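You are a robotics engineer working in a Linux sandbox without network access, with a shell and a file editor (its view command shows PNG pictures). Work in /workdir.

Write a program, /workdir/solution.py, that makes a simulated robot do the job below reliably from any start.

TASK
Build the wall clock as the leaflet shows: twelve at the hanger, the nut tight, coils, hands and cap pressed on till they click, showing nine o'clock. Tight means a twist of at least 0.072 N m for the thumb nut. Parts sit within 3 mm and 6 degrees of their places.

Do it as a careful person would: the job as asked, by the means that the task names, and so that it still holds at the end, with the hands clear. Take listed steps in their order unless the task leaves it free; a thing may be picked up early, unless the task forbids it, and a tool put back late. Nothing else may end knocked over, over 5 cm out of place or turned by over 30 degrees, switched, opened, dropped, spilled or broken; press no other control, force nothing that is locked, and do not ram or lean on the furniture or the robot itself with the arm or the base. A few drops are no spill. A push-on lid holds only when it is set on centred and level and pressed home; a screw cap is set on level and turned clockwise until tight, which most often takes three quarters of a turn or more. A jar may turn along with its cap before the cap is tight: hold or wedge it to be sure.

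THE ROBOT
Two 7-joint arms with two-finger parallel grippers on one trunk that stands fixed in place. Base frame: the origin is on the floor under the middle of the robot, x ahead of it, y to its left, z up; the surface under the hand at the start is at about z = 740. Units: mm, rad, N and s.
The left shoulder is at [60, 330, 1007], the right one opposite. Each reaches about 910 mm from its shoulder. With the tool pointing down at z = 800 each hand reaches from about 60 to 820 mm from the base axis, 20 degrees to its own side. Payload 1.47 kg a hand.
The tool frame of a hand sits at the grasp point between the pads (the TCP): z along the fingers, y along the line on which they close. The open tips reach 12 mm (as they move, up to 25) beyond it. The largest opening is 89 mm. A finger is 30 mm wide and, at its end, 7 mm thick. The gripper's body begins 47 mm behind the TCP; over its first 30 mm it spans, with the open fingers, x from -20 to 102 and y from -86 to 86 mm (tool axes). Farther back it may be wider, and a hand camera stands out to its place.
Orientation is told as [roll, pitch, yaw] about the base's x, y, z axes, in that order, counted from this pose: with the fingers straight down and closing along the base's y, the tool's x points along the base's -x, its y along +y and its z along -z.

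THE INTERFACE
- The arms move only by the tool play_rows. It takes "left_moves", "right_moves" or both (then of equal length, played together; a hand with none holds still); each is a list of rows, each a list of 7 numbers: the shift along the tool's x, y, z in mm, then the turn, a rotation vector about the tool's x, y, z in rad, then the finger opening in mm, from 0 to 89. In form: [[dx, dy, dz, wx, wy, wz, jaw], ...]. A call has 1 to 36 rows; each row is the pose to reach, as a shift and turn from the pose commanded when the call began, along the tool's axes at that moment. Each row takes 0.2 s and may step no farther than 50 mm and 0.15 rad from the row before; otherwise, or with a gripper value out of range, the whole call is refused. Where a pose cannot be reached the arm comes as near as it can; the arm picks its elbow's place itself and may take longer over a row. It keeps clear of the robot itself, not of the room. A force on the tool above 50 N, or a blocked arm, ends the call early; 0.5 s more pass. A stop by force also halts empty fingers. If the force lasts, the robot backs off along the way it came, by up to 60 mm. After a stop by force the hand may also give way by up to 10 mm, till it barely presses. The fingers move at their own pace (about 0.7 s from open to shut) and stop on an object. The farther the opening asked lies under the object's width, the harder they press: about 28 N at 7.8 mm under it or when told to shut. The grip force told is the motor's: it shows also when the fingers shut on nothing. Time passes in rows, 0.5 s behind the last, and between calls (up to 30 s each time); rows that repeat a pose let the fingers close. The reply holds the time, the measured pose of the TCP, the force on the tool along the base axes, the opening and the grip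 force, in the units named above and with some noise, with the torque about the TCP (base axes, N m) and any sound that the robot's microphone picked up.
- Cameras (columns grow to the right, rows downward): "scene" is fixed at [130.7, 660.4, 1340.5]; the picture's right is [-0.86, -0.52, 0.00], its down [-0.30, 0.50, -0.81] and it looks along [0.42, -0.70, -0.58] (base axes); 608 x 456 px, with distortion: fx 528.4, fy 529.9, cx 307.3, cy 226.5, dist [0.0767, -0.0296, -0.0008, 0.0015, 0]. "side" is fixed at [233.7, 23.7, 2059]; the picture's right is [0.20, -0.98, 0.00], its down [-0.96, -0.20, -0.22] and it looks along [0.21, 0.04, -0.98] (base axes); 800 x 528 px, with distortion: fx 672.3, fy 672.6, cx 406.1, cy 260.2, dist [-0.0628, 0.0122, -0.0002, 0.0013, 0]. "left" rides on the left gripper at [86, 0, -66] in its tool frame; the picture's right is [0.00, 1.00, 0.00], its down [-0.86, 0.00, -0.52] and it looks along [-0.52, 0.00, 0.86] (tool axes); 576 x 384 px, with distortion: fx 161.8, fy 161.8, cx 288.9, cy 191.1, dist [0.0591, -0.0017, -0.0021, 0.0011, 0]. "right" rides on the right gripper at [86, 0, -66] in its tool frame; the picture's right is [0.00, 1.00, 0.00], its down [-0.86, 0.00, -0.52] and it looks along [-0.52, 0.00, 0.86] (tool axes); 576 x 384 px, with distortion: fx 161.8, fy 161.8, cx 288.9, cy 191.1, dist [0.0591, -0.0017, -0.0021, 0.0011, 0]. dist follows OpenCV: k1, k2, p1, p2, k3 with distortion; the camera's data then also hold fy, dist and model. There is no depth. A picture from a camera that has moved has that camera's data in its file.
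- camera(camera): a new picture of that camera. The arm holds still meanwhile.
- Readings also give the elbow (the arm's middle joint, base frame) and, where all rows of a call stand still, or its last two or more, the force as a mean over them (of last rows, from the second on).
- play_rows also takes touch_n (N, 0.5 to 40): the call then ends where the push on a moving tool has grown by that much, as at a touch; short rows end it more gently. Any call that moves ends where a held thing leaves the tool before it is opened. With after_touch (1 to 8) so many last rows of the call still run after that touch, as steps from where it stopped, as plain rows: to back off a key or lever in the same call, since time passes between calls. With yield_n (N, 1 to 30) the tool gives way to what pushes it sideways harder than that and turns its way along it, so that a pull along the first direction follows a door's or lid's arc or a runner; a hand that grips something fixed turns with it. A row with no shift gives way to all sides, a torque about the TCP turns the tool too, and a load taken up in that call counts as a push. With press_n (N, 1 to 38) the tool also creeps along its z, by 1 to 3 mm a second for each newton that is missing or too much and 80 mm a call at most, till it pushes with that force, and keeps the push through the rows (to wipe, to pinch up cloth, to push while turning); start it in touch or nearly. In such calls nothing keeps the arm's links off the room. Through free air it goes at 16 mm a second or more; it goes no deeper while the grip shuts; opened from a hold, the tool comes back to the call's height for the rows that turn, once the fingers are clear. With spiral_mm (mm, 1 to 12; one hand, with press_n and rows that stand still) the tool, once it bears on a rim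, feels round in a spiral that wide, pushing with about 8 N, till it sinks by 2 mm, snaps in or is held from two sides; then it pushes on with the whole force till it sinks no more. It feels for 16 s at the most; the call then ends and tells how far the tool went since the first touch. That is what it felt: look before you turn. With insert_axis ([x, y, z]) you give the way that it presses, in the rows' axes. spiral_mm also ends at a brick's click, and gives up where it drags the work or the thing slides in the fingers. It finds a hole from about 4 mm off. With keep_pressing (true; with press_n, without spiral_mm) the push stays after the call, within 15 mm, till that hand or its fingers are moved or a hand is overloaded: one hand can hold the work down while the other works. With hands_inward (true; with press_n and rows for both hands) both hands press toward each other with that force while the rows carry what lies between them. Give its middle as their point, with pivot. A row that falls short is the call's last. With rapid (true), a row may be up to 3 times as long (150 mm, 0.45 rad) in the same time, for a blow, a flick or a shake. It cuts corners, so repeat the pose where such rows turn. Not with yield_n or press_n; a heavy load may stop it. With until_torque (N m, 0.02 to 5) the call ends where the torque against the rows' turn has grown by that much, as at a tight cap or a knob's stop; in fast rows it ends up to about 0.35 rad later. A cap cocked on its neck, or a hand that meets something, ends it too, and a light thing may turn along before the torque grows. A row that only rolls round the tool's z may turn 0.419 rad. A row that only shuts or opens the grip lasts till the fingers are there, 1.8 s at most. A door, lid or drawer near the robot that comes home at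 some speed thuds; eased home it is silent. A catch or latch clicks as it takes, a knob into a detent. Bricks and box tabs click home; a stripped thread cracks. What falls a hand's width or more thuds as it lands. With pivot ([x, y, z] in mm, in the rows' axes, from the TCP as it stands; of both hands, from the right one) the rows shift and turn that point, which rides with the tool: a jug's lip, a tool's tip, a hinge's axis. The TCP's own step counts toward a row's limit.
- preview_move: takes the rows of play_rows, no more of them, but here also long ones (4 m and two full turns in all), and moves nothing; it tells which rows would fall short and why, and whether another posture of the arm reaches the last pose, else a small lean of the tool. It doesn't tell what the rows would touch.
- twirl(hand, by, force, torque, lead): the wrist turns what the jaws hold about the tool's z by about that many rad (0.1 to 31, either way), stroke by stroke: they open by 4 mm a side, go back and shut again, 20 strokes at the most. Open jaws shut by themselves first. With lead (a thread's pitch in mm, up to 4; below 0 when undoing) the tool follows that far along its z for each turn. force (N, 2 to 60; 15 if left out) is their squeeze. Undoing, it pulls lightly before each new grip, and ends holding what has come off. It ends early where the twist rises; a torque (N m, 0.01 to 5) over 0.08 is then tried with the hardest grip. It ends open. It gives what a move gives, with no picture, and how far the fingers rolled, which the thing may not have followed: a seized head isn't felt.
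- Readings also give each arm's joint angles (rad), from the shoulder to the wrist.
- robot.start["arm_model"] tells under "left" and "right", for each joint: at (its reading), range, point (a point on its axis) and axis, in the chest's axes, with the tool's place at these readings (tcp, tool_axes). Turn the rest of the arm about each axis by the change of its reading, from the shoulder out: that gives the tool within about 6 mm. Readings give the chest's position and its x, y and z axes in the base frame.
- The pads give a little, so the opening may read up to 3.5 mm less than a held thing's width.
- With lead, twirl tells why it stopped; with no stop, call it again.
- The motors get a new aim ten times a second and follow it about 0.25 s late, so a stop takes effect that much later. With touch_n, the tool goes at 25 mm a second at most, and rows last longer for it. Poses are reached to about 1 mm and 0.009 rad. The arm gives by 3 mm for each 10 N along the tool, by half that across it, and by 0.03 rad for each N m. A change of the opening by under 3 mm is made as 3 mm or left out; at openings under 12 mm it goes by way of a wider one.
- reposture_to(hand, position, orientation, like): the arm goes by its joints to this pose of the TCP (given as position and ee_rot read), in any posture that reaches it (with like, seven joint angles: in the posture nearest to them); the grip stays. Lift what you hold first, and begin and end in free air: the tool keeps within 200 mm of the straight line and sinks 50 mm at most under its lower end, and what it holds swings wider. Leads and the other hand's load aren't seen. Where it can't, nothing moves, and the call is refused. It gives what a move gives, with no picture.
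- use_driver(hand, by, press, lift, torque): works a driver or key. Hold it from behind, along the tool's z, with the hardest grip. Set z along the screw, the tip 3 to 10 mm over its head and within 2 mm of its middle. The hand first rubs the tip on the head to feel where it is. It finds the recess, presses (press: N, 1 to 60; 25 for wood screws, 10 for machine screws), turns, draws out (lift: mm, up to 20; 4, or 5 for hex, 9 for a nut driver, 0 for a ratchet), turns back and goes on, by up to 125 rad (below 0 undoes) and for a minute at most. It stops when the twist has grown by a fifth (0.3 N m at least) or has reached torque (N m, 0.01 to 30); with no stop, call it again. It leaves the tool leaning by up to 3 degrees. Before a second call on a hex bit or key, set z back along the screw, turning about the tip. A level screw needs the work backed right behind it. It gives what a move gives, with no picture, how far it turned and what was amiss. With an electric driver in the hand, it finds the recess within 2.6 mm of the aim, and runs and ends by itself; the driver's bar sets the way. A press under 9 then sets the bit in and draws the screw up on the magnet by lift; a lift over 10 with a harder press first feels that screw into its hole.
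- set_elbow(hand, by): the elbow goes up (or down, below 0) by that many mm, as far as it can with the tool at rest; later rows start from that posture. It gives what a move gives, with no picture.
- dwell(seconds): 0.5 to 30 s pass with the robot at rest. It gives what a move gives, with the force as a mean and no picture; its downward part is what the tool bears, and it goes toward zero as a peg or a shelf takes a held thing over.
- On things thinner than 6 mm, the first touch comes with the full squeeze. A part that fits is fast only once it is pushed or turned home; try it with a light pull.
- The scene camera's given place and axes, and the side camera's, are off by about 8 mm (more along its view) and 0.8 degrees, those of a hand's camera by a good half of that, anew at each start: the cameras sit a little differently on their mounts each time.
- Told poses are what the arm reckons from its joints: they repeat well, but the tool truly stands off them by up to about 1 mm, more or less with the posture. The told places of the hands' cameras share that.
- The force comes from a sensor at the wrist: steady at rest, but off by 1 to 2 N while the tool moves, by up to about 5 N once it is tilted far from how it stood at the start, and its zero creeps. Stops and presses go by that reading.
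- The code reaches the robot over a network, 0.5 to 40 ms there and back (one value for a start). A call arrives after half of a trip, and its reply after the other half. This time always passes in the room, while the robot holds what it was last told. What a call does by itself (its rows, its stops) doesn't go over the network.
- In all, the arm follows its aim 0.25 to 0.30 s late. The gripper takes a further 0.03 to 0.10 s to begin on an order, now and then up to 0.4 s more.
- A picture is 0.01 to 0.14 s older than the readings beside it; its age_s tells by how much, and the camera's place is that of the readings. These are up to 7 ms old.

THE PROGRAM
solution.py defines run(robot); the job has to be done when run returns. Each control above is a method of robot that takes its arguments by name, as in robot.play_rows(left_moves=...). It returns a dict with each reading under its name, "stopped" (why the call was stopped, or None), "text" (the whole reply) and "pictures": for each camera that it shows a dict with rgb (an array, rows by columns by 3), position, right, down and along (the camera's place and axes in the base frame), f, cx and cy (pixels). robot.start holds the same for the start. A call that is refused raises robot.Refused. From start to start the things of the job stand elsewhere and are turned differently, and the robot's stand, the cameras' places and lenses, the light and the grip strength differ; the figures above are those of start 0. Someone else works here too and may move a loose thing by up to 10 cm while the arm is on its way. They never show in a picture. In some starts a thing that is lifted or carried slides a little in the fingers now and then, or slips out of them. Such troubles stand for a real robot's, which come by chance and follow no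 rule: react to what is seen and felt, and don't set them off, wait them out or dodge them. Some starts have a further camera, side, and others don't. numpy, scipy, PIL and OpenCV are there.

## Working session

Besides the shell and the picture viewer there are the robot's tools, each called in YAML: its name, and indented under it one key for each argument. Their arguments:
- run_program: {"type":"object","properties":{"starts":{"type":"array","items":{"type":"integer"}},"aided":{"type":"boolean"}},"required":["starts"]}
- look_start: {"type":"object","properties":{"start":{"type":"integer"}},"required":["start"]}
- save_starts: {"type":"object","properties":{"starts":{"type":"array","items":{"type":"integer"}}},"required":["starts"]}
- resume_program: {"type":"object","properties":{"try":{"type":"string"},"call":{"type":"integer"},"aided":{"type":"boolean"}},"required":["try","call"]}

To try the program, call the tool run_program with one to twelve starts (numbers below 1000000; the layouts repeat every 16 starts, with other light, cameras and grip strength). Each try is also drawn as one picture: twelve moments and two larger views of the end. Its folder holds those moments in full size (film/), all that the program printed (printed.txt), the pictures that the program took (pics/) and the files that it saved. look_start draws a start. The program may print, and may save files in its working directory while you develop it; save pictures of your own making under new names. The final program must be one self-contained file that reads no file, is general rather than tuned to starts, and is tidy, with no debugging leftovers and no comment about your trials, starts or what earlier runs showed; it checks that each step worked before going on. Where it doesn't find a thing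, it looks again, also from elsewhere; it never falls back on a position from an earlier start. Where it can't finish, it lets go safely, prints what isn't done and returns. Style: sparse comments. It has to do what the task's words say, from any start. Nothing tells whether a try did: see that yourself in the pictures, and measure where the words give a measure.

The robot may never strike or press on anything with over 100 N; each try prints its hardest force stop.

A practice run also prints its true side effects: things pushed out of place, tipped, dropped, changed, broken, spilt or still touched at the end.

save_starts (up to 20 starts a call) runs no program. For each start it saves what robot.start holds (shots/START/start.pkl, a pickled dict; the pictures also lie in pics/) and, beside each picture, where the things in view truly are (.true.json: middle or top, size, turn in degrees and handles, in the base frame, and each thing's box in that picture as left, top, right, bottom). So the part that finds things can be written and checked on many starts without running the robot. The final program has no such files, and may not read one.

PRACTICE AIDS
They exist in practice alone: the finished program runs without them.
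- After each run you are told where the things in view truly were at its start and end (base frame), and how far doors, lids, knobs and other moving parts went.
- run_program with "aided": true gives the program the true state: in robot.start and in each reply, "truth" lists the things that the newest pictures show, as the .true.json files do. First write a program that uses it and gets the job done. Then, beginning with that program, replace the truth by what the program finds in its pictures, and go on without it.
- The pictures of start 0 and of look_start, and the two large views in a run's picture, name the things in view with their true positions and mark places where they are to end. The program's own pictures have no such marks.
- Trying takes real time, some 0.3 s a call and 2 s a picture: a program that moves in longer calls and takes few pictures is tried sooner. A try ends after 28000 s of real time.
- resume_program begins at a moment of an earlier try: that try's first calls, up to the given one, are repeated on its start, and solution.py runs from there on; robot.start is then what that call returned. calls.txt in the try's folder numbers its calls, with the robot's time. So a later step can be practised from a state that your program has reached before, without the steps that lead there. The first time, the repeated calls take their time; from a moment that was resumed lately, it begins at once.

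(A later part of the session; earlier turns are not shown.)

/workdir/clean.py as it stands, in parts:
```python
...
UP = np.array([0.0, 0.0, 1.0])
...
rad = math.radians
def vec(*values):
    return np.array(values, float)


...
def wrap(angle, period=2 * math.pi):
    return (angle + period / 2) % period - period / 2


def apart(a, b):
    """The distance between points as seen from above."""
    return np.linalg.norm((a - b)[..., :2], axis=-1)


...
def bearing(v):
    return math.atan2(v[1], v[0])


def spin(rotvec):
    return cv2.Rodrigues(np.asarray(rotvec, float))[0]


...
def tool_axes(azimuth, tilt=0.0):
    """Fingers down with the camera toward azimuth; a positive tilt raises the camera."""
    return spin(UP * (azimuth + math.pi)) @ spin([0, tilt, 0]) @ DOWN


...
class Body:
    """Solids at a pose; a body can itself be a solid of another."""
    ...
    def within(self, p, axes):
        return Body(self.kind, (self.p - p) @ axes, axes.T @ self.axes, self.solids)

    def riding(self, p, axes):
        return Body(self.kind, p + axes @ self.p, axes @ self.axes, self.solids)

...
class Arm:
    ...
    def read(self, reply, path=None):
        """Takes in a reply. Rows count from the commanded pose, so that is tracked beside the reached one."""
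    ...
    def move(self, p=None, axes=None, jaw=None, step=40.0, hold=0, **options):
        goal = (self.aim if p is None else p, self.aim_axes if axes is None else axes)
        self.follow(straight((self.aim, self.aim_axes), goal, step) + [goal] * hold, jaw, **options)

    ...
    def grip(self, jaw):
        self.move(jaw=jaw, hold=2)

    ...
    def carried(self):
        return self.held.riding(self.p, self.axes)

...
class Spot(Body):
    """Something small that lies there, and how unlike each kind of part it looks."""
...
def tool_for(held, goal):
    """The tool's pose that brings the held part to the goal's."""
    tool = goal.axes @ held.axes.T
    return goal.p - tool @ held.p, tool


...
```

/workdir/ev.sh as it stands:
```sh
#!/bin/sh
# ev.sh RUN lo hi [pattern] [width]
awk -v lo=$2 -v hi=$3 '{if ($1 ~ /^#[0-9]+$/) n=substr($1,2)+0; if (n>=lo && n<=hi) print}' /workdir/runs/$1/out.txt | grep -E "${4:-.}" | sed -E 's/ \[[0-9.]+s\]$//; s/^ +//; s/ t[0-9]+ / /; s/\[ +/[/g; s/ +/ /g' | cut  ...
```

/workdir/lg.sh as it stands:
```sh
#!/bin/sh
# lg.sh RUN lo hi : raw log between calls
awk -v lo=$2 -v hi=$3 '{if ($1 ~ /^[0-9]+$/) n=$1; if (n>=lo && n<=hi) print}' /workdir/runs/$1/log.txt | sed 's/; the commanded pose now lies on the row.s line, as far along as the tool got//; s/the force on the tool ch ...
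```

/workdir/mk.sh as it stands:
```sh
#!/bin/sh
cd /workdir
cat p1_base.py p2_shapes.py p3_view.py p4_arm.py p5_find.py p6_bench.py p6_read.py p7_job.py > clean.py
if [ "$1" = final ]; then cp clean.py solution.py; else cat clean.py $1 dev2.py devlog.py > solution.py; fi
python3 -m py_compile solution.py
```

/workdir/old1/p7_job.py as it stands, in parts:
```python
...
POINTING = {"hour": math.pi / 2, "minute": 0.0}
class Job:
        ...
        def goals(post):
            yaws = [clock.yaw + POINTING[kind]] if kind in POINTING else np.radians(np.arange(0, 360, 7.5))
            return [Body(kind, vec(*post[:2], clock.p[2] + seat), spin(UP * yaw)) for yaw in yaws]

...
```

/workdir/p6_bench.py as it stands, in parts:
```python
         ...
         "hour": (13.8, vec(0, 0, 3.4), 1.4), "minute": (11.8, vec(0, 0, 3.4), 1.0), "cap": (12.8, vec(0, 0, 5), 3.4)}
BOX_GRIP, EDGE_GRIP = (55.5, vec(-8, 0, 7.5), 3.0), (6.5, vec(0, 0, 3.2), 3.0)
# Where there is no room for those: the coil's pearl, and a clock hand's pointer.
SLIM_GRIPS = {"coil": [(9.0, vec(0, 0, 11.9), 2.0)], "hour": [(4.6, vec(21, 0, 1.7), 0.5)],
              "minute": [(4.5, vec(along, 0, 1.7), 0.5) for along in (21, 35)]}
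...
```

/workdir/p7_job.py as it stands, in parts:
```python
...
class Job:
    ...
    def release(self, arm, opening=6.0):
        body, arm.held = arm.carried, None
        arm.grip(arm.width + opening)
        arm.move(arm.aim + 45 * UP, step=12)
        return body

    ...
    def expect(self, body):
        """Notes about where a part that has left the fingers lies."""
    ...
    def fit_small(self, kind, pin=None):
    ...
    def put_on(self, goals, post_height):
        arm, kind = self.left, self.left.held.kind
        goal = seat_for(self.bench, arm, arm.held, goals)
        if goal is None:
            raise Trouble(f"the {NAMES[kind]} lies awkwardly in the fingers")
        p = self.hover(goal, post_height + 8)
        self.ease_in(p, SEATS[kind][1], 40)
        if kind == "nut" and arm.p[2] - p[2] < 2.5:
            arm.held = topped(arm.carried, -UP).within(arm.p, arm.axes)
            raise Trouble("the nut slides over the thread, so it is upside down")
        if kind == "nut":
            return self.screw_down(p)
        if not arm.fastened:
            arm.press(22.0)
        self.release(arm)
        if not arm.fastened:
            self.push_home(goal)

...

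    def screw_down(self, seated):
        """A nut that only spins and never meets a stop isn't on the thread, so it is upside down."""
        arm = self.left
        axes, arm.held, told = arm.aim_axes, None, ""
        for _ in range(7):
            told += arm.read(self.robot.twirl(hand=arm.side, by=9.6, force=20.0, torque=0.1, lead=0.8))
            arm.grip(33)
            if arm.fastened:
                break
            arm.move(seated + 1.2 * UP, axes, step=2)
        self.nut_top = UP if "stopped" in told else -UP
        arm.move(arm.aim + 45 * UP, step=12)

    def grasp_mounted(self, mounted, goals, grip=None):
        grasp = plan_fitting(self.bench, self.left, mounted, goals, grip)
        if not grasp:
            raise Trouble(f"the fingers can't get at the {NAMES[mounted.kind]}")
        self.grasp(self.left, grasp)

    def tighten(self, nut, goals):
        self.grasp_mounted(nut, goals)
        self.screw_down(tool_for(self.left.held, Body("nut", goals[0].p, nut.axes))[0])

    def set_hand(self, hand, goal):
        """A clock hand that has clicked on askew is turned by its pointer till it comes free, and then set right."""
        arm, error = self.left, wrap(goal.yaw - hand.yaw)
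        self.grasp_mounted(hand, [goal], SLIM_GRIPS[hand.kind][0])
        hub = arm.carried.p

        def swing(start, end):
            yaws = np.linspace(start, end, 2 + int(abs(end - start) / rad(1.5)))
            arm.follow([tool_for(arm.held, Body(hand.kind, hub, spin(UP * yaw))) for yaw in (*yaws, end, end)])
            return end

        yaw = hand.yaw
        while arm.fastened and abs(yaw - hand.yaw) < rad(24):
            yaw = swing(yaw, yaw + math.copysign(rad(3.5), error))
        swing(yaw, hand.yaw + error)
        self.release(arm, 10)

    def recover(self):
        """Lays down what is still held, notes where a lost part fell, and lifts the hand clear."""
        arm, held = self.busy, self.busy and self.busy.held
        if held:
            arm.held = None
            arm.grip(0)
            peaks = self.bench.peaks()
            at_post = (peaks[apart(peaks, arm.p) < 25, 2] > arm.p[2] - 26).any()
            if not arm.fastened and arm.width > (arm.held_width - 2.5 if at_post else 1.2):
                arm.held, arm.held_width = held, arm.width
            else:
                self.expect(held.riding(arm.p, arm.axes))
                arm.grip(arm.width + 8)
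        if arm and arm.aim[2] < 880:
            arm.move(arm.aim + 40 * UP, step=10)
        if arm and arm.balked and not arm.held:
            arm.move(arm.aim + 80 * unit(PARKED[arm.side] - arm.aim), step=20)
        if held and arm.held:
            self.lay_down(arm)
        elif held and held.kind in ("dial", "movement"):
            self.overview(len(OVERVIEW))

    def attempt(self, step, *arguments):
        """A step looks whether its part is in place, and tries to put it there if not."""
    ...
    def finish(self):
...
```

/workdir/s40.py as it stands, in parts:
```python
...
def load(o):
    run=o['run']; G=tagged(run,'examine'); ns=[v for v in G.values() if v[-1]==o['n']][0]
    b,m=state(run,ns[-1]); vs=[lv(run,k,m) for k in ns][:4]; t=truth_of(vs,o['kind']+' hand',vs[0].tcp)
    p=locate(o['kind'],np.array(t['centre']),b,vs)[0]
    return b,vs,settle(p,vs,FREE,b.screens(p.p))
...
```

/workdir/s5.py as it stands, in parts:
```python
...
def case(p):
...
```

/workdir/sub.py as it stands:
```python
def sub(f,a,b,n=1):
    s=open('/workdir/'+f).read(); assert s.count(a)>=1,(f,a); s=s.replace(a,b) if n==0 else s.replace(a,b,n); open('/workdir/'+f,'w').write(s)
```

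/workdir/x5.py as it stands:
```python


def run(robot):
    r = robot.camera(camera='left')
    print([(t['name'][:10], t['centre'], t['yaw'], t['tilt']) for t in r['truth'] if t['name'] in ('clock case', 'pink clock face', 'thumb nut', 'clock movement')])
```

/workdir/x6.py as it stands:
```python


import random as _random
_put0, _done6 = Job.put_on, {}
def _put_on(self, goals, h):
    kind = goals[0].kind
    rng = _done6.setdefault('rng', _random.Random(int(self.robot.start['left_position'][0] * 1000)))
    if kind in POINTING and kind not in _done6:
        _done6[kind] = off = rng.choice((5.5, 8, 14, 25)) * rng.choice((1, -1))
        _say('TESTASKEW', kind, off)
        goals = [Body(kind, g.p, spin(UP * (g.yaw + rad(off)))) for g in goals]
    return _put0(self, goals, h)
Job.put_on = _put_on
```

```bash
cd /workdir; python3 - <<'E'
import re,glob
for f in sorted(glob.glob('/workdir/runs/038*/log.txt')):
    L=open(f).read().split('\n'); on=False; out=[]
    for i,l in enumerate(L):
        if 'seize left width' in l and float(l.split()[4])<8 and any('on_post hour p' in x or 'on_post minute p' in x for x in L[i-14:i]):
            on=True; out=[[x for x in L[i-14:i] if 'on_post' in x][0].split()[2]]
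        elif on and ('set_hand' in l or 'recover' in l):
            print(f[14:25],' '.join(out), 'SLIP' if 'recover' in l else ''); on=False
        elif on and '->' in l:
            m=re.findall(r'\[([^\[\]]*)\]',l.split('->')[1])
            out.append(m[3].split(',')[2].strip()+('P' if 'pop' in l else '')+('S' if 'snap' in l else ''))
E
```

```text
038_start30 hour 0.12 -0.01 -0.02 -0.02 -0.03 SLIP
038_start30 hour 0.14 0.28 -0.02P -0.01 -0.02 -0.02 
038_start30 minute 0.11 0.3 -0.03P -0.03 -0.02S -0.03 
038_start31 minute 0.07 0.22 -0.03P -0.03 -0.03S -0.03 
038_start32 hour -0.14 -0.24 0.01P 0.03 0.03S 0.01 
038_start32 minute 0.18 0.32 0.48 0.03P 0.01 0.02S 0.0 
038_start33 hour -0.12 0.0 0.0 0.01 0.0 SLIP
038_start33 hour -0.11 -0.26 -0.38 0.0P -0.31S 0.0 0.0 
038_start33 hour -0.17 -0.29 0.0P 0.0 0.01S 0.01 
038_start33 minute 0.16 0.23 0.36 0.02P 0.0 0.01S 0.0 
038_start35 hour -0.1 -0.25 -0.42 -0.02P -0.38S -0.01 -0.01 
038_start35 hour -0.15 -0.28 -0.01P 0.0 0.0S -0.01 
038_start35 minute -0.15 -0.3 0.0P 0.0 0.0S -0.01 
038_start36 hour -0.15 -0.22 -0.37 0.0P 0.0 0.0S 0.0 
038_start37 hour 0.17 0.3 0.43 0.01P 0.01 0.01S 0.01 
038_start37 minute -0.1 -0.22 -0.36 -0.48 -0.61 0.0 0.0 -0.02 0.0 SLIP
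```

```bash
cd /workdir; python3 - <<'E'
from sub import sub
s=open('p7_job.py').read()
a=s.index('    def screw_down'); b=s.index('    def grasp_mounted')
s=s[:a]+'''    def screw_down(self, seated):
        """The tool drifts as it twirls, so it is centred often. A nut that never meets a stop is upside down."""
        arm, told = self.left, ""
        arm.held = None
        for _ in range(13):
            told += arm.read(self.robot.twirl(hand=arm.side, by=4.8, force=20.0, torque=0.1, lead=0.8))
            arm.grip(33)
            if arm.fastened:
                break
            arm.move(seated + 1.5 * UP, tool_axes(bearing(arm.axes[:, 0])), step=2, hold=1)
        self.nut_top = UP if "stopped" in told else -UP
        arm.move(arm.aim + 45 * UP, step=12)

'''+s[b:]
a=s.index('    def tighten'); b=s.index('    def set_hand')
s=s[:a]+'''    def tighten(self, nut, goals):
        """The clock is first drawn to the middle of its stand, in case its hanger has ridden up on a peg."""
        arm, bench = self.left, self.bench
        self.grasp_mounted(nut, goals)
        if arm.fastened:
            home = Body("nut", vec(*bench.case.p[:2], nut.p[2]), spin(UP * (bench.case.yaw - bench.face.yaw)) @ arm.carried.axes)
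            p, axes = tool_for(arm.held, home)
            for aside in (2.0, -2.0, 0.0):
                arm.move(p + aside * bench.case.axes[:, 1], axes, step=1, hold=1)
            self.release(arm)
        else:
            self.screw_down(tool_for(arm.held, Body("nut", goals[0].p, nut.axes))[0])

'''+s[b:]
open('p7_job.py','w').write(s)
E
sed -n '/def fit_small/,/def put_on/p' p7_job.py
```

```text
    def fit_small(self, kind, pin=None):
        bench, arm, clock = self.bench, self.left, self.bench.face
        post, views = self.sight_post(pin)
        level = clock.p[2] + SEATS[kind][0]
        mounted = on_post(kind, vec(*post.p[:2], level), views, clock) if self.offered else None
        if not mounted:
            arm.fastened = False
            fit(slide(post, views, grid(1.5, 0.25), [clock]), views, (1.2, 0.8, 0.8), SHIFTS[:2], [clock])
        seat = vec(*(mounted or post).p[:2], level)
        yaws = clock.yaw + (vec(POINTING[kind]) if kind in POINTING else np.radians(np.arange(0, 360, 15)))
        goals = [Body(kind, seat, spin(UP * yaw)) for yaw in yaws]
        if arm.fastened and (kind not in POINTING or abs(wrap(mounted.yaw - yaws[0])) < rad(4)):
            clock.solids = clock.solids + [Body(kind, seat, mounted.axes).within(clock.p, clock.axes)]
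            bench.spots = bench.other_spots(mounted)
            return True
        if arm.fastened:
            self.set_hand(mounted, goals[0])
        elif mounted and kind == "nut" and self.nut_top[2] > 0:
            self.tighten(mounted, goals)
        else:
            self.fetch(kind, goals, mounted)
            self.put_on(goals, (9.6 if pin is not None else 32.4) - SEATS[kind][0])
        return False

    def put_on(self, goals, post_height):
```

```bash
cd /workdir; python3 - <<'E'
from sub import sub
s=open('p7_job.py').read()
a=s.index('        if arm.fastened and (kind not in POINTING'); b=s.index('        elif mounted and kind == "nut"')
s=s[:a]+'''        if mounted:
            bench.spots = [spot for spot in bench.spots if apart(spot.p, seat) > 32]
        if arm.fastened and kind in POINTING and abs(wrap(mounted.yaw - yaws[0])) > rad(3.5):
            self.set_hand(mounted, goals[0])
        elif arm.fastened and (kind != "nut" or mounted.p[2] < level + 2.4):
            clock.solids = clock.solids + [Body(kind, seat, mounted.axes).within(clock.p, clock.axes)]
            return True
'''+s[b:]
a=s.index('    def tighten'); b=s.index('    def set_hand')
s=s[:a]+'''    def tighten(self, nut, goals):
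        """Where a tight nut stands too high, the hanger has ridden up on a peg, so the clock is first drawn off it."""
        arm, case, seat = self.left, self.bench.case, goals[0].p
        self.grasp_mounted(nut, goals)
        if arm.fastened:
            seat, axes = vec(*case.p[:2], seat[2]), spin(UP * (case.yaw - self.bench.face.yaw)) @ arm.carried.axes
            for aside in (2.0, -2.0, 0.0):
                arm.move(*tool_for(arm.held, Body("nut", vec(*seat[:2], nut.p[2]) + aside * case.axes[:, 1], axes)), step=1, hold=1)
        arm.fastened = False
        self.screw_down(tool_for(arm.held, Body("nut", seat, arm.carried.axes))[0])

'''+s[b:]
open('p7_job.py','w').write(s)
sub('p7_job.py','self.grasp_mounted(hand, [goal], SLIM_GRIPS[hand.kind][0])','self.grasp_mounted(hand, [goal], POINTER_GRIP)')
sub('p6_bench.py','''BOX_GRIP, EDGE_GRIP = (55.5, vec(-8, 0, 7.5), 3.0), (6.5, vec(0, 0, 3.2), 3.0)
''','''BOX_GRIP, EDGE_GRIP, POINTER_GRIP = (55.5, vec(-8, 0, 7.5), 3.0), (6.5, vec(0, 0, 3.2), 3.0), (4.6, vec(21.5, 0, 1.7), 1.9)
''')
sub('p7_job.py','''            else:
                self.expect(held.riding(arm.p, arm.axes))
                arm.grip(arm.width + 8)
''','''            else:
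                if not arm.fastened:
                    self.expect(held.riding(arm.p, arm.axes))
                arm.grip(arm.width + 8)
''')
E
cat > restore.py <<'E'


def restore(job, path):
    import pickle
    st = pickle.load(open(path, 'rb')); b = st['bench']; bench = job.bench
    def mk(x):
        if x is None: return None
        body = Body(x[0], x[1], x[2]); body.solids = body.solids + [mk(s) for s in x[3]]; return body
    bench.board, bench.case, bench.face, bench.movement = (mk(b[k]) for k in ('board', 'case', 'face', 'movement'))
    bench.face_on, bench.movement_in = b['face_on'], b['movement_in']
    for p, _, unlike in b['spots']:
        s = Spot(p); s.unlike = unlike; bench.spots.append(s)
    for arm in job.arms: arm.mount = st['mounts'][arm.side]
    job.busy = job.left
E
ls runs/038_start34/s3*.pkl | tr '\n' ' ' ; python3 - <<'E'
import pickle,base64
d=base64.b64encode(open('/workdir/runs/038_start34/s317.pkl','rb').read()).decode()
s=open('/workdir/restore.py').read().replace("pickle.load(open(path, 'rb'))","pickle.loads(__import__('base64').b64decode(path))")
open('/workdir/x5.py','w').write(s+'''

def run(robot):
    job = Job(robot); restore(job, %r)
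    job.offered = job.left.fastened = True
    while not job.fit_small('nut'): pass
    for kind in ('hour', 'minute', 'cap'): job.attempt(job.fit_small, kind)
    job.finish()
'''%d)
E
./mk.sh x5.py
```

```text
runs/038_start34/s301.pkl runs/038_start34/s309.pkl runs/038_start34/s317.pkl runs/038_start34/s340.pkl runs/038_start34/s348.pkl runs/038_start34/s358.pkl runs/038_start34/s381.pkl runs/038_start34/s390.pkl 
```

resume_program:
  try: "038_start34"
  call: 335
  aided: true

```text
start 34: the program ran to its end; ended at 1701 s after 327 calls; force stops 0; side effects: none; picture: runs/042_start34/film.png
truly, at the start (base frame, mm): clock movement middle [707.0, -38.0, 776.0], turned 69.0 degrees; pink clock face middle [593.0, 285.0, 768.0], turned -140.0 degrees; hour coil middle [488.0, -35.0, 760.0], turned -90.0 degrees; hour coil middle [458.0, -90.0, 760.0], turned 149.0 degrees; hour coil middle [543.0, -35.0, 760.0], turned -90.0 degrees; hour coil middle [543.0, -95.0, 760.0], turned -90.0 degrees; thumb nut middle [543.0, -155.0, 756.0], turned -90.0 degrees; hour hand middle [669.0, -134.0, 755.0], turned 19.0 degrees; minute hand middle [587.0, -193.0, 754.0], turned -15.0 degrees; pearl cap middle [441.0, -169.0, 746.0], turned 109.0 degrees; clock case middle [571.0, 90.0, 769.0], turned -90.0 degrees; green work board middle [593.0, 90.0, 757.0], turned -90.0 degrees
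truly, at the end (base frame, mm): pink clock face middle [558.0, 90.0, 782.0], turned -90.0 degrees; hour coil middle [498.0, 90.0, 788.0], turned 135.0 degrees; hour coil middle [618.0, 90.0, 788.0], turned -158.0 degrees; hour coil middle [558.0, 30.0, 788.0], turned -158.0 degrees; hour coil middle [558.0, 150.0, 788.0], turned 45.0 degrees; thumb nut middle [557.0, 91.0, 784.0], turned -100.0 degrees; hour hand middle [557.0, 103.0, 793.0], turned -90.0 degrees; minute hand middle [577.0, 91.0, 801.0], turned -90.0 degrees; pearl cap middle [557.0, 91.0, 810.0], turned -34.0 degrees
```

```bash
cd /workdir; ./ev.sh 042_start34 0 999 'on_post|tighten|screw|Once|examine' 150; grep twirl runs/042_start34/log.txt | cut -c1-260; ./lg.sh 042_start34 8 20 200
```

```text
#6 on_post nut p[556.6 92. 783.7] yaw -0.0 tilt 0 sc 0.44 | err [0.6 1. 0.7] T2 off [-1.7 -1.1 3.7]
#18 screw_down fastened True
#18 tighten done
#24 on_post nut p[558.5 90.6 780.5] yaw 0.0 tilt 0 sc 0.61 | err [0.5 0.6 0.5] T0 off [-0.9 -0.3 0.5]
#40 examine hour at [680. -129. 752.] -> hour p[681.3 -129. 752. ] yaw -161.2 tilt 0 sc 0.71 | err [0.5 1. 0.5] T0 dyaw -0.2
#63 examine hour at [559. -69. 752.] -> hour p[566.1 -67. 752. ] yaw -152.4 tilt 0 sc 0.64 | err [1.1 0.2 0.5] T0 dyaw -0.4
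#88 on_post hour p[558.2 91.1 789.4] yaw 89.7 tilt 0 sc 0.60 | err [0.3 0.6 -0.1] T0 dyaw -0.3 off [-1. 0.3 0.4]
#106 examine minute at [584. -204. 740.] -> minute p[581.6 -209.6 744. ] yaw 70.9 tilt 24 sc 0.61 | err [0.4 0.3 1.2] T25 dyaw -3.1
#128 examine minute at [529. -100. 752.] -> minute p[542.1 -94.1 752. ] yaw -152.0 tilt 0 sc 0.69 | err [0.5 0.5 0.5] T0 dyaw -0.0
#152 on_post minute p[558.3 91. 797.6] yaw 0.0 tilt 0 sc 0.52 | err [0.3 0. 0.1] T0 dyaw 0.0 off [-0.8 0.2 1.1]
#168 examine cap at [760. -96. 740.] -> None
#207 examine cap at [464. 139. 752.] -> None
#225 examine cap at [643. 128. 752.] -> None
#245 examine cap at [446. -168. 740.] -> cap p[444.8 -166. 750.1] yaw -98.2 tilt 135 sc 0.62 | err [0.6 0.7 0. ] T132
#280 examine cap at [499. -100. 752.] -> cap p[494.7 -102.6 755.9] yaw -13.9 tilt 60 sc 0.57 | err [1.1 0.6 0.7] T67
#303 examine cap at [494. -105. 752.] -> cap p[493.8 -105.1 752. ] yaw -18.5 tilt 0 sc 0.56 | err [0.8 -0.1 -0.3] T0
#323 on_post cap p[557.5 91. 804.7] yaw -7.3 tilt 0 sc 0.71 | err [0.5 -0. 0.4] T0 off [-0.8 0.1 0.3]
16 twirl hand=left by=4.8 force=20.0 torque=0.1 lead=0.8 -> 940.0 [559.0, 90.2, 808.3] [-0.002, -0.002, 2.561] [0.7, 0.1, 0.3] [-0.02, 0.14, 0.03] 33.2 0.2 ['fingers rolled: 0.017', 'strokes: 2', 'stopped: the twist at the wrist rose to the torque asked for']
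8 reposture_to hand=left position=[559.54, 62.87, 895.0] orientation=[-0.0, -0.44, -1.49] -> 912.8 [559.4, 62.6, 895.1] [0.002, -0.431, -1.498] [0.0, 0.2, 0.6] [0.01, 0.02, 0.04] 88.7 0.1 []
9 left=(25, [52.15, -0.69, 42.57, 0.47, 0.25, 2.13, 33.6]) -> 918.8 [556.4, 91.9, 834.1] [-0.002, 0.0, 2.618] [0.0, 0.2, 0.2] [-0.03, 0.03, 0.03] 33.7 0.0 []
10 camera left ('seize', 'nut', 6)
   >>>   fit1 nut shift [-0.1 -0.4  0. ] tool [ 0.1  0.4 -0. ] sc 0.61
11 left=(11, [0.02, -0.03, 23.95, 0.0, 0.0, 0.0, 33.6]) touch_n=4.0 -> 921.7 [556.8, 92.1, 810.1] [-0.002, 0.0, 2.618] [0.2, -0.2, 0.6] [0.04, 0.05, 0.02] 33.7 0.0 []
12 left=(3, [0.0, 0.0, 0.0, 0.0, 0.0, 0.0, 0.0]) -> 923.3 [556.8, 92.0, 810.1] [-0.002, 0.0, 2.618] [0.1, -0.3, 0.7] [0.02, 0.05, 0.02] 21.9 27.9 []
   >>> seize left width 21.9 [0.1s]
13 left=(3, [1.37, -1.39, 0.28, 0.0, 0.0, 0.0, 0.0]) -> 924.5 [557.5, 92.3, 809.9] [0.0, -0.003, 2.618] [-2.4, -0.7, 1.4] [-0.02, 0.1, 0.07] 21.9 28.1 []
14 left=(5, [2.13, 3.34, -0.04, 0.0, 0.0, 0.0, 0.0]) -> 926.0 [558.6, 89.4, 808.9] [-0.002, -0.001, 2.616] [0.4, 0.5, 0.4] [-0.02, 0.08, 0.01] 21.9 28.0 []
15 left=(3, [-0.95, -1.61, -0.19, -0.0, 0.0, -0.0, 0.0]) -> 928.0 [558.6, 91.0, 810.0] [-0.002, -0.001, 2.616] [0.5, -0.7, 0.3] [0.07, 0.12, -0.01] 21.9 27.5 []
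16 twirl hand=left by=4.8 force=20.0 torque=0.1 lead=0.8 -> 940.0 [559.0, 90.2, 808.3] [-0.002, -0.002, 2.561] [0.7, 0.1, 0.3] [-0.02, 0.14, 0.03] 33.2 0.2 ['fingers rolled: 0.017', 'strokes: 2', 'sto
17 left=(3, [0.0, 0.0, 0.0, 0.0, 0.0, 0.0, 33.0]) -> 941.2 [559.0, 90.2, 808.3] [-0.002, -0.002, 2.561] [0.6, 0.4, 0.2] [-0.07, 0.14, 0.03] 33.2 0.1 []
18 left=(4, [-0.09, -0.09, -45.0, 0.0, 0.0, 0.0, 33.0]) -> 942.6 [558.6, 90.2, 853.3] [-0.002, -0.002, 2.562] [0.0, -0.1, 0.2] [0.02, 0.02, 0.02] 33.2 0.1 []
   >>> screw_down fastened True [0.0s]
   >>> tighten done [0.2s]
19 left=(21, [8.64, -28.31, 8.88, 0.43, -0.28, 1.92, 89.0]) -> 948.0 [581.2, 109.8, 844.5] [0.0, -0.436, 0.606] [0.4, 0.4, -0.1] [-0.04, 0.07, 0.03] 88.7 0.2 []
20 camera left ('sight_post', '', 18)
```

```bash
cd /workdir
./mk.sh; nproc
```

```text
2
```

run_program:
  starts: [38,39,40,41,42,43,44,45,46,47,23,26]
  aided: true

```text
start 38: the program ran to its end; ended at 1334 s after 510 calls; force stops 0; side effects: none; picture: runs/043_start38/film.png
truly, at the start (base frame, mm): clock movement middle [717.0, -24.0, 776.0], turned 175.0 degrees; pink clock face middle [643.0, 335.0, 768.0], turned -140.0 degrees; hour coil middle [478.0, 85.0, 748.0], turned 75.0 degrees; hour coil middle [517.0, -16.0, 760.0], turned 160.0 degrees; hour coil middle [563.0, 20.0, 760.0], turned -180.0 degrees; hour coil middle [593.0, -45.0, 760.0], turned -90.0 degrees; thumb nut middle [593.0, -105.0, 756.0], turned -90.0 degrees; hour hand middle [660.0, -22.0, 755.0], turned -98.0 degrees; minute hand middle [636.0, -101.0, 755.0], turned -149.0 degrees; pearl cap middle [552.0, -164.0, 746.0], turned -73.0 degrees; clock case middle [621.0, 140.0, 769.0], turned -90.0 degrees; green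 work board middle [643.0, 140.0, 757.0], turned -90.0 degrees
truly, at the end (base frame, mm): clock movement middle [600.0, 140.0, 785.0], turned -90.0 degrees; pink clock face middle [608.0, 140.0, 782.0], turned -90.0 degrees; hour coil middle [607.0, 200.0, 788.0], turned -159.0 degrees; hour coil middle [667.0, 140.0, 788.0], turned -164.0 degrees; hour coil middle [607.0, 80.0, 788.0], turned 113.0 degrees; hour coil middle [547.0, 140.0, 788.0], turned 112.0 degrees; thumb nut middle [608.0, 140.0, 784.0], turned -117.0 degrees; hour hand middle [608.0, 153.0, 793.0], turned -92.0 degrees; minute hand middle [628.0, 140.0, 801.0], turned -90.0 degrees; pearl cap middle [608.0, 140.0, 810.0], turned 11.0 degrees
#508 The clock is built.

start 39: the program ran to its end; ended at 1325 s after 507 calls; force stops 0; side effects: none; picture: runs/043_start39/film.png
truly, at the start (base frame, mm): clock movement middle [765.0, 51.0, 776.0], turned 176.0 degrees; pink clock face middle [643.0, 335.0, 768.0], turned -140.0 degrees; hour coil middle [490.0, 94.0, 752.0], turned 118.0 degrees; hour coil middle [476.0, -33.0, 748.0], turned -98.0 degrees; hour coil middle [574.0, 31.0, 760.0], turned 173.0 degrees; hour coil middle [584.0, -11.0, 760.0], turned -67.0 degrees; thumb nut middle [584.0, -130.0, 756.0], turned 29.0 degrees; hour hand middle [632.0, -32.0, 755.0], turned -172.0 degrees; minute hand middle [642.0, -106.0, 755.0], turned -41.0 degrees; pearl cap middle [380.0, -70.0, 746.0], turned 10.0 degrees; clock case middle [621.0, 140.0, 769.0], turned -90.0 degrees; green work board middle [643.0, 140.0, 757.0], turned -90.0 degrees
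truly, at the end (base frame, mm): clock movement middle [598.0, 142.0, 785.0], turned -90.0 degrees; pink clock face middle [606.0, 142.0, 782.0], turned -90.0 degrees; hour coil middle [547.0, 141.0, 788.0], turned 113.0 degrees; hour coil middle [667.0, 141.0, 788.0], turned -60.0 degrees; hour coil middle [607.0, 81.0, 788.0], turned 68.0 degrees; hour coil middle [607.0, 201.0, 788.0], turned 79.0 degrees; thumb nut middle [606.0, 142.0, 784.0], turned 57.0 degrees; hour hand middle [606.0, 154.0, 793.0], turned -90.0 degrees; minute hand middle [626.0, 141.0, 801.0], turned -91.0 degrees; pearl cap middle [606.0, 142.0, 810.0], turned 45.0 degrees
#505 The clock is built.

start 40: the program ran to its end; ended at 1361 s after 524 calls; force stops 0; side effects: none; picture: runs/043_start40/film.png
truly, at the start (base frame, mm): clock movement middle [733.0, 7.0, 776.0], turned 12.0 degrees; pink clock face middle [643.0, 335.0, 768.0], turned -140.0 degrees; hour coil middle [514.0, 9.0, 760.0], turned -94.0 degrees; hour coil middle [548.0, -71.0, 760.0], turned 31.0 degrees; hour coil middle [593.0, 15.0, 760.0], turned -90.0 degrees; hour coil middle [593.0, -45.0, 760.0], turned -90.0 degrees; thumb nut middle [593.0, -105.0, 756.0], turned -90.0 degrees; hour hand middle [631.0, -29.0, 755.0], turned 94.0 degrees; minute hand middle [738.0, -104.0, 755.0], turned -60.0 degrees; pearl cap middle [599.0, -179.0, 746.0], turned -72.0 degrees; clock case middle [621.0, 140.0, 769.0], turned -90.0 degrees; green work board middle [643.0, 140.0, 757.0], turned -90.0 degrees
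truly, at the end (base frame, mm): clock movement middle [598.0, 142.0, 785.0], turned -91.0 degrees; pink clock face middle [606.0, 142.0, 782.0], turned -91.0 degrees; hour coil middle [667.0, 140.0, 788.0], turned -68.0 degrees; hour coil middle [606.0, 81.0, 788.0], turned -22.0 degrees; hour coil middle [608.0, 201.0, 788.0], turned 22.0 degrees; hour coil middle [547.0, 142.0, 788.0], turned 89.0 degrees; thumb nut middle [606.0, 142.0, 784.0], turned -75.0 degrees; hour hand middle [607.0, 154.0, 793.0], turned -91.0 degrees; minute hand middle [626.0, 142.0, 801.0], turned -91.0 degrees; pearl cap middle [606.0, 142.0, 810.0], turned -122.0 degrees
#522 The clock is built.

start 41: the program ran to its end; ended at 1269 s after 486 calls; force stops 0; side effects: none; picture: runs/043_start41/film.png
truly, at the start (base frame, mm): clock movement middle [680.0, -79.0, 776.0], turned 113.0 degrees; pink clock face middle [593.0, 285.0, 768.0], turned -140.0 degrees; hour coil middle [436.0, -15.0, 748.0], turned -81.0 degrees; hour coil middle [390.0, -83.0, 748.0], turned -65.0 degrees; hour coil middle [506.0, -17.0, 760.0], turned -4.0 degrees; hour coil middle [543.0, -95.0, 760.0], turned -90.0 degrees; thumb nut middle [523.0, -160.0, 756.0], turned 123.0 degrees; hour hand middle [610.0, -73.0, 755.0], turned -98.0 degrees; minute hand middle [633.0, -153.0, 755.0], turned -84.0 degrees; pearl cap middle [331.0, -87.0, 746.0], turned -83.0 degrees; clock case middle [571.0, 90.0, 769.0], turned -90.0 degrees; green work board middle [593.0, 90.0, 757.0], turned -90.0 degrees
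truly, at the end (base frame, mm): clock movement middle [549.0, 91.0, 785.0], turned -90.0 degrees; pink clock face middle [557.0, 91.0, 782.0], turned -90.0 degrees; hour coil middle [617.0, 91.0, 788.0], turned -68.0 degrees; hour coil middle [557.0, 31.0, 788.0], turned -112.0 degrees; hour coil middle [497.0, 92.0, 788.0], turned -157.0 degrees; hour coil middle [558.0, 151.0, 788.0], turned 21.0 degrees; thumb nut middle [557.0, 91.0, 784.0], turned 126.0 degrees; hour hand middle [557.0, 104.0, 793.0], turned -91.0 degrees; minute hand middle [577.0, 91.0, 801.0], turned -91.0 degrees; pearl cap middle [557.0, 91.0, 810.0], turned -55.0 degrees
#484 The clock is built.

start 42: the program ran to its end; ended at 1625 s after 628 calls; force stops 0; side effects: none; picture: runs/043_start42/film.png
truly, at the start (base frame, mm): clock movement middle [763.0, 160.0, 776.0], turned 24.0 degrees; pink clock face middle [643.0, 335.0, 768.0], turned -140.0 degrees; hour coil middle [483.0, -9.0, 748.0], turned 17.0 degrees; hour coil middle [520.0, -52.0, 760.0], turned 154.0 degrees; hour coil middle [593.0, 15.0, 760.0], turned -90.0 degrees; hour coil middle [564.0, -40.0, 760.0], turned 110.0 degrees; thumb nut middle [548.0, -137.0, 756.0], turned -118.0 degrees; hour hand middle [656.0, -41.0, 755.0], turned -41.0 degrees; minute hand middle [686.0, -126.0, 755.0], turned -96.0 degrees; pearl cap middle [356.0, -45.0, 746.0], turned -52.0 degrees; clock case middle [621.0, 140.0, 769.0], turned -90.0 degrees; green work board middle [643.0, 140.0, 757.0], turned -90.0 degrees
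truly, at the end (base frame, mm): clock movement middle [599.0, 141.0, 785.0], turned -91.0 degrees; pink clock face middle [608.0, 141.0, 782.0], turned -90.0 degrees; hour coil middle [548.0, 141.0, 788.0], turned -133.0 degrees; hour coil middle [668.0, 140.0, 788.0], turned -159.0 degrees; hour coil middle [608.0, 201.0, 788.0], turned 9.0 degrees; hour coil middle [608.0, 81.0, 788.0], turned 58.0 degrees; thumb nut middle [607.0, 141.0, 784.0], turned -103.0 degrees; hour hand middle [607.0, 153.0, 793.0], turned -90.0 degrees; minute hand middle [627.0, 141.0, 801.0], turned -89.0 degrees; pearl cap middle [607.0, 141.0, 810.0], turned -22.0 degrees
#626 The clock is built.

start 43: the program ran to its end; ended at 1689 s after 640 calls; force stops 0; side effects: none; picture: runs/043_start43/film.png
truly, at the start (base frame, mm): clock movement middle [754.0, -119.0, 776.0], turned 29.0 degrees; pink clock face middle [643.0, 235.0, 768.0], turned -140.0 degrees; hour coil middle [473.0, -2.0, 748.0], turned -100.0 degrees; hour coil middle [541.0, -106.0, 760.0], turned -50.0 degrees; hour coil middle [593.0, -85.0, 760.0], turned -90.0 degrees; hour coil middle [593.0, -145.0, 760.0], turned -90.0 degrees; thumb nut middle [561.0, -216.0, 756.0], turned 151.0 degrees; hour hand middle [655.0, -127.0, 755.0], turned 68.0 degrees; minute hand middle [617.0, -190.0, 755.0], turned 110.0 degrees; pearl cap middle [470.0, -195.0, 746.0], turned 88.0 degrees; clock case middle [621.0, 40.0, 769.0], turned -90.0 degrees; green work board middle [643.0, 40.0, 757.0], turned -90.0 degrees
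truly, at the end (base frame, mm): clock movement middle [599.0, 41.0, 785.0], turned -91.0 degrees; pink clock face middle [607.0, 42.0, 782.0], turned -90.0 degrees; hour coil middle [607.0, -19.0, 788.0], turned -151.0 degrees; hour coil middle [607.0, 101.0, 788.0], turned 81.0 degrees; hour coil middle [667.0, 41.0, 788.0], turned -41.0 degrees; hour coil middle [547.0, 42.0, 788.0], turned 113.0 degrees; thumb nut middle [607.0, 41.0, 784.0], turned 62.0 degrees; hour hand middle [607.0, 54.0, 793.0], turned -89.0 degrees; minute hand middle [627.0, 41.0, 801.0], turned -90.0 degrees; pearl cap middle [607.0, 41.0, 810.0], turned 112.0 degrees
#638 The clock is built.

start 44: the program ran to its end; ended at 1691 s after 676 calls; force stops 0; side effects: none; picture: runs/043_start44/film.png
truly, at the start (base frame, mm): clock movement middle [775.0, 119.0, 776.0], turned -2.0 degrees; pink clock face middle [643.0, 285.0, 768.0], turned -140.0 degrees; hour coil middle [509.0, -17.0, 760.0], turned -67.0 degrees; hour coil middle [504.0, -93.0, 760.0], turned -172.0 degrees; hour coil middle [574.0, -15.0, 760.0], turned -100.0 degrees; hour coil middle [593.0, -95.0, 760.0], turned -90.0 degrees; thumb nut middle [576.0, -183.0, 756.0], turned -27.0 degrees; hour hand middle [638.0, -103.0, 755.0], turned 77.0 degrees; minute hand middle [752.0, -169.0, 755.0], turned -6.0 degrees; pearl cap middle [554.0, -148.0, 758.0], turned 115.0 degrees; clock case middle [621.0, 90.0, 769.0], turned -90.0 degrees; green work board middle [643.0, 90.0, 757.0], turned -90.0 degrees
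truly, at the end (base frame, mm): clock movement middle [598.0, 91.0, 785.0], turned -91.0 degrees; pink clock face middle [606.0, 91.0, 782.0], turned -90.0 degrees; hour coil middle [666.0, 91.0, 788.0], turned -22.0 degrees; hour coil middle [606.0, 151.0, 788.0], turned -34.0 degrees; hour coil middle [546.0, 91.0, 788.0], turned 134.0 degrees; hour coil middle [606.0, 31.0, 788.0], turned -135.0 degrees; thumb nut middle [606.0, 91.0, 784.0], turned -85.0 degrees; hour hand middle [606.0, 103.0, 793.0], turned -89.0 degrees; minute hand middle [626.0, 91.0, 801.0], turned -90.0 degrees; pearl cap middle [606.0, 91.0, 810.0], turned 83.0 degrees
#79 Once more, as the movement slipped in the fingers
#483 Once more, as the hour hand has slid in the fingers
#674 The clock is built.

start 45: the program ran to its end; ended at 1172 s after 462 calls; force stops 0; side effects: none; picture: runs/043_start45/film.png
truly, at the start (base frame, mm): clock movement middle [719.0, 104.0, 776.0], turned -16.0 degrees; pink clock face middle [593.0, 335.0, 768.0], turned -140.0 degrees; hour coil middle [395.0, 30.0, 748.0], turned 113.0 degrees; hour coil middle [440.0, -67.0, 753.0], turned -89.0 degrees; hour coil middle [543.0, 15.0, 760.0], turned -90.0 degrees; hour coil middle [543.0, -45.0, 760.0], turned -90.0 degrees; thumb nut middle [543.0, -105.0, 756.0], turned -90.0 degrees; hour hand middle [588.0, -7.0, 755.0], turned -135.0 degrees; minute hand middle [663.0, -96.0, 755.0], turned -159.0 degrees; pearl cap middle [476.0, -154.0, 746.0], turned -106.0 degrees; clock case middle [571.0, 140.0, 769.0], turned -90.0 degrees; green work board middle [593.0, 140.0, 757.0], turned -90.0 degrees
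truly, at the end (base frame, mm): clock movement middle [549.0, 141.0, 785.0], turned -92.0 degrees; pink clock face middle [556.0, 141.0, 782.0], turned -90.0 degrees; hour coil middle [556.0, 81.0, 788.0], turned 68.0 degrees; hour coil middle [497.0, 142.0, 788.0], turned 112.0 degrees; hour coil middle [617.0, 140.0, 788.0], turned -69.0 degrees; hour coil middle [558.0, 201.0, 788.0], turned 45.0 degrees; thumb nut middle [557.0, 141.0, 784.0], turned -75.0 degrees; hour hand middle [557.0, 154.0, 793.0], turned -90.0 degrees; minute hand middle [577.0, 141.0, 801.0], turned -89.0 degrees; pearl cap middle [557.0, 141.0, 810.0], turned 144.0 degrees; clock case middle [570.0, 141.0, 769.0], turned -91.0 degrees
#460 The clock is built.

start 46: the program ran to its end; ended at 1453 s after 562 calls; force stops 0; side effects: none; picture: runs/043_start46/film.png
truly, at the start (base frame, mm): clock movement middle [772.0, -14.0, 776.0], turned -9.0 degrees; pink clock face middle [643.0, 335.0, 768.0], turned -140.0 degrees; hour coil middle [538.0, 15.0, 760.0], turned -90.0 degrees; hour coil middle [552.0, -33.0, 760.0], turned 8.0 degrees; hour coil middle [593.0, 15.0, 760.0], turned -90.0 degrees; hour coil middle [593.0, -45.0, 760.0], turned -90.0 degrees; thumb nut middle [577.0, -85.0, 756.0], turned -77.0 degrees; hour hand middle [711.0, -50.0, 755.0], turned 70.0 degrees; minute hand middle [669.0, -148.0, 752.0], turned 26.0 degrees; pearl cap middle [490.0, -112.0, 746.0], turned -67.0 degrees; clock case middle [621.0, 140.0, 769.0], turned -90.0 degrees; green work board middle [643.0, 140.0, 757.0], turned -90.0 degrees
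truly, at the end (base frame, mm): clock movement middle [600.0, 143.0, 785.0], turned -91.0 degrees; pink clock face middle [608.0, 142.0, 782.0], turned -91.0 degrees; hour coil middle [668.0, 140.0, 788.0], turned -68.0 degrees; hour coil middle [607.0, 82.0, 788.0], turned -57.0 degrees; hour coil middle [610.0, 202.0, 788.0], turned 22.0 degrees; hour coil middle [548.0, 143.0, 788.0], turned -114.0 degrees; thumb nut middle [608.0, 142.0, 784.0], turned -65.0 degrees; hour hand middle [607.0, 155.0, 793.0], turned -89.0 degrees; minute hand middle [628.0, 142.0, 801.0], turned -92.0 degrees; pearl cap middle [608.0, 142.0, 810.0], turned -36.0 degrees
#560 The clock is built.

start 47: the program ran to its end; ended at 1440 s after 568 calls; force stops 0; side effects: none; picture: runs/043_start47/film.png
truly, at the start (base frame, mm): clock movement middle [656.0, -66.0, 776.0], turned 106.0 degrees; pink clock face middle [593.0, 335.0, 768.0], turned -140.0 degrees; hour coil middle [488.0, 15.0, 760.0], turned -90.0 degrees; hour coil middle [458.0, -27.0, 760.0], turned 101.0 degrees; hour coil middle [543.0, 15.0, 760.0], turned -90.0 degrees; hour coil middle [513.0, -45.0, 760.0], turned -120.0 degrees; thumb nut middle [543.0, -105.0, 756.0], turned -90.0 degrees; hour hand middle [587.0, -31.0, 755.0], turned -48.0 degrees; minute hand middle [665.0, -147.0, 745.0], turned -98.0 degrees; pearl cap middle [465.0, -81.0, 758.0], turned -56.0 degrees; clock case middle [571.0, 140.0, 769.0], turned -90.0 degrees; green work board middle [593.0, 140.0, 757.0], turned -90.0 degrees
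truly, at the end (base frame, mm): clock movement middle [548.0, 141.0, 785.0], turned -91.0 degrees; pink clock face middle [556.0, 141.0, 782.0], turned -90.0 degrees; hour coil middle [616.0, 140.0, 788.0], turned -10.0 degrees; hour coil middle [496.0, 141.0, 788.0], turned -35.0 degrees; hour coil middle [557.0, 201.0, 788.0], turned 23.0 degrees; hour coil middle [556.0, 81.0, 788.0], turned -158.0 degrees; thumb nut middle [556.0, 141.0, 784.0], turned -77.0 degrees; hour hand middle [556.0, 154.0, 793.0], turned -92.0 degrees; minute hand middle [576.0, 141.0, 801.0], turned -91.0 degrees; pearl cap middle [556.0, 141.0, 810.0], turned -23.0 degrees; clock case middle [569.0, 141.0, 769.0], turned -91.0 degrees
#422 Once more, as the grip missed the minute hand
#453 Once more, as the grip missed the minute hand
#566 The clock is built.

start 23: the program ran to its end; ended at 1392 s after 534 calls; force stops 0; side effects: none; picture: runs/043_start23/film.png
truly, at the start (base frame, mm): clock movement middle [765.0, 51.0, 776.0], turned 176.0 degrees; pink clock face middle [643.0, 335.0, 768.0], turned -140.0 degrees; hour coil middle [490.0, 94.0, 752.0], turned 118.0 degrees; hour coil middle [476.0, -33.0, 748.0], turned -98.0 degrees; hour coil middle [574.0, 31.0, 760.0], turned 173.0 degrees; hour coil middle [584.0, -11.0, 760.0], turned -67.0 degrees; thumb nut middle [584.0, -130.0, 756.0], turned 29.0 degrees; hour hand middle [632.0, -32.0, 755.0], turned -172.0 degrees; minute hand middle [642.0, -106.0, 755.0], turned -41.0 degrees; pearl cap middle [380.0, -70.0, 746.0], turned 10.0 degrees; clock case middle [621.0, 140.0, 769.0], turned -90.0 degrees; green work board middle [643.0, 140.0, 757.0], turned -90.0 degrees
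truly, at the end (base frame, mm): clock movement middle [599.0, 142.0, 785.0], turned -90.0 degrees; pink clock face middle [607.0, 142.0, 782.0], turned -90.0 degrees; hour coil middle [607.0, 81.0, 788.0], turned -158.0 degrees; hour coil middle [547.0, 141.0, 788.0], turned 121.0 degrees; hour coil middle [607.0, 201.0, 788.0], turned -112.0 degrees; hour coil middle [667.0, 141.0, 788.0], turned -12.0 degrees; thumb nut middle [607.0, 142.0, 784.0], turned 32.0 degrees; hour hand middle [607.0, 154.0, 793.0], turned -91.0 degrees; minute hand middle [627.0, 142.0, 801.0], turned -88.0 degrees; pearl cap middle [607.0, 142.0, 810.0], turned 44.0 degrees
#532 The clock is built.

start 26: the program ran to its end; ended at 1263 s after 488 calls; force stops 0; side effects: none; picture: runs/043_start26/film.png
truly, at the start (base frame, mm): clock movement middle [763.0, 160.0, 776.0], turned 24.0 degrees; pink clock face middle [643.0, 335.0, 768.0], turned -140.0 degrees; hour coil middle [483.0, -9.0, 748.0], turned 17.0 degrees; hour coil middle [520.0, -52.0, 760.0], turned 154.0 degrees; hour coil middle [593.0, 15.0, 760.0], turned -90.0 degrees; hour coil middle [564.0, -40.0, 760.0], turned 110.0 degrees; thumb nut middle [548.0, -137.0, 756.0], turned -118.0 degrees; hour hand middle [656.0, -41.0, 755.0], turned -41.0 degrees; minute hand middle [686.0, -126.0, 755.0], turned -96.0 degrees; pearl cap middle [356.0, -45.0, 746.0], turned -52.0 degrees; clock case middle [621.0, 140.0, 769.0], turned -90.0 degrees; green work board middle [643.0, 140.0, 757.0], turned -90.0 degrees
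truly, at the end (base frame, mm): clock movement middle [598.0, 142.0, 785.0], turned -91.0 degrees; pink clock face middle [607.0, 141.0, 782.0], turned -90.0 degrees; hour coil middle [547.0, 142.0, 788.0], turned -173.0 degrees; hour coil middle [667.0, 140.0, 788.0], turned -159.0 degrees; hour coil middle [608.0, 201.0, 788.0], turned 37.0 degrees; hour coil middle [606.0, 81.0, 788.0], turned 52.0 degrees; thumb nut middle [606.0, 141.0, 784.0], turned -104.0 degrees; hour hand middle [606.0, 154.0, 793.0], turned -89.0 degrees; minute hand middle [626.0, 141.0, 801.0], turned -90.0 degrees; pearl cap middle [606.0, 141.0, 810.0], turned -23.0 degrees
#486 The clock is built.
```

```bash
cd /workdir; ./ev.sh 043_start47 395 510 'examine|plan_|Once|seize|roll|lower' 190; echo; ./ev.sh 038_start31 500 900 'examine|plan_ferry|Once|roll' 170;  ./lg.sh 043_start47 419 422 200
```

```text
#414 examine minute at [650. -146. 740.] -> minute p[645.3 -143.8 746.8] yaw -1.9 tilt 53 sc 0.49 | err [0.3 -0.2 2.3] T53 dyaw 5.1
#414 plan_fitting None
#414 plan_ferry right az -93 lean 16 x_up -0.26 pt [-11.5 0. 25.9] jaw 19
Once more, as the grip missed the minute hand
#445 examine minute at [650. -147. 740.] -> minute p[646.9 -143.5 746.9] yaw -2.3 tilt 55 sc 0.56 | err [0.9 -0.2 2.4] T56 dyaw 6.7
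#445 plan_fitting None
#445 plan_ferry left az -68 lean 28 x_up 0.00 pt [-11.5 0. 25.9] jaw 19
Once more, as the grip missed the minute hand
#472 examine minute at [650. -147. 740.] -> minute p[655.6 -156.2 740. ] yaw -4.1 tilt 0 sc 0.66 | err [0.5 -0.6 0.5] T0 dyaw -0.1
#472 plan_fitting None
#472 plan_ferry right az -94 lean 0 x_up 0.00 pt [-4. -0. 25.9] jaw 24
#479 seize right width 12.1
#480 plan_laying [567.5 -77.3 781.6] z_axis [0. 0. -1.] -> minute p[564.2 -79.1 752.2] yaw 117.9 tilt 0 sc 0.00 | err [-120.1 96.6 -7.4] T0 dyaw 121.9
#484 lower short 0.33 foot [564.7 -78.7 752. ] F [-0.6 0.1 1.7]
#498 examine minute at [558. -66. 752.] -> minute p[564.2 -79. 752. ] yaw 117.8 tilt 0 sc 0.58 | err [-0.1 -0.3 0.5] T0 dyaw -0.2
#498 plan_fitting az 118 lean 0 x_up 0.00 pt [0. 0. 23.9] jaw 24
#503 seize left width 12.4
#508 lower short 3.70 foot [556.5 141.2 798.7] F [0.2 0.3 0.7]

#508 examine minute at [527. 89. 780.] -> None
#524 examine minute at [529. 193. 780.] -> None
#542 examine minute at [648. -146. 740.] -> minute p[644.8 -142.6 747. ] yaw -1.6 tilt 55 sc 0.38 | err [-0.2 1. 2.3] T55 dyaw 6.4
#542 plan_ferry left az -67 lean 27 x_up 0.00 pt [-11.5 0. 25.9] jaw 19
Once more, as the grip missed the minute hand
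#577 examine minute at [648. -146. 740.] -> None
#609 examine minute at [529. 193. 780.] -> None
#627 examine minute at [652. -146. 740.] -> None
#665 examine minute at [527. 88. 780.] -> None
#679 examine minute at [499. 207. 752.] -> None
#691 examine minute at [644. 172. 752.] -> None
#709 examine minute at [653. -146. 740.] -> None
#747 examine minute at [466. -81. 752.] -> None
#763 examine minute at [500. 208. 752.] -> None
#773 examine minute at [643. 173. 752.] -> None
#791 examine minute at [652. -146. 740.] -> minute p[649.3 -143.2 746.2] yaw 3.2 tilt 43 sc 0.34 | err [-0.5 0.5 2.1] T48 dyaw 5.2
#791 plan_ferry right az -56 lean 22 x_up 0.00 pt [-7. 0. 25.9] jaw 24
Once more, as the grip missed the minute hand
#821 examine minute at [507. 169. 780.] -> None
#852 examine minute at [527. 89. 780.] -> None
#866 examine minute at [530. 194. 780.] -> None
#876 examine minute at [655. -148. 740.] -> minute p[652.3 -149.4 740. ] yaw 4.2 tilt 0 sc 0.56 | err [-0.8 1.1 0.5] T0 dyaw 0.2
#876 plan_ferry right az -86 lean 0 x_up 0.00 pt [-10. -0. 25.9] jaw 24
419 camera right ('seize', 'minute', 414)
   >>>   fit1 minute shift [ 0.2 -1.3 -0. ] tool [ 1.2 -0.2 -0.3] sc 0.43
420 right=(11, [6.19, 0.01, 23.22, 0.0, 0.0, 0.0, 19.3]) touch_n=4.0 -> 1072.0 [647.1, -164.2, 770.9] [0.082, -0.258, 1.518] [0.1, 0.4, 0.5] [-0.09, 0.0, 0.01] 19.5 0.0 []
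421 right=(3, [0.0, 0.0, 0.0, 0.0, 0.0, 0.0, 0.0]) -> 1073.3 [648.4, -164.2, 773.7] [0.078, -0.262, 1.518] [0.4, 0.2, 4.7] [-0.04, -0.01, -0.01] 0.0 21.6 []
422 right=(3, [0.0, 0.0, 0.0, 0.0, 0.0, 0.0, 19.3]) -> 1075.1 [648.3, -164.3, 773.9] [0.08, -0.262, 1.518] [0.0, 0.4, 0.3] [-0.09, -0.02, -0.01] 18.9 0.1 []
```

```bash
cd /workdir; ./mk.sh x2.py
```

```text
(no output)
```

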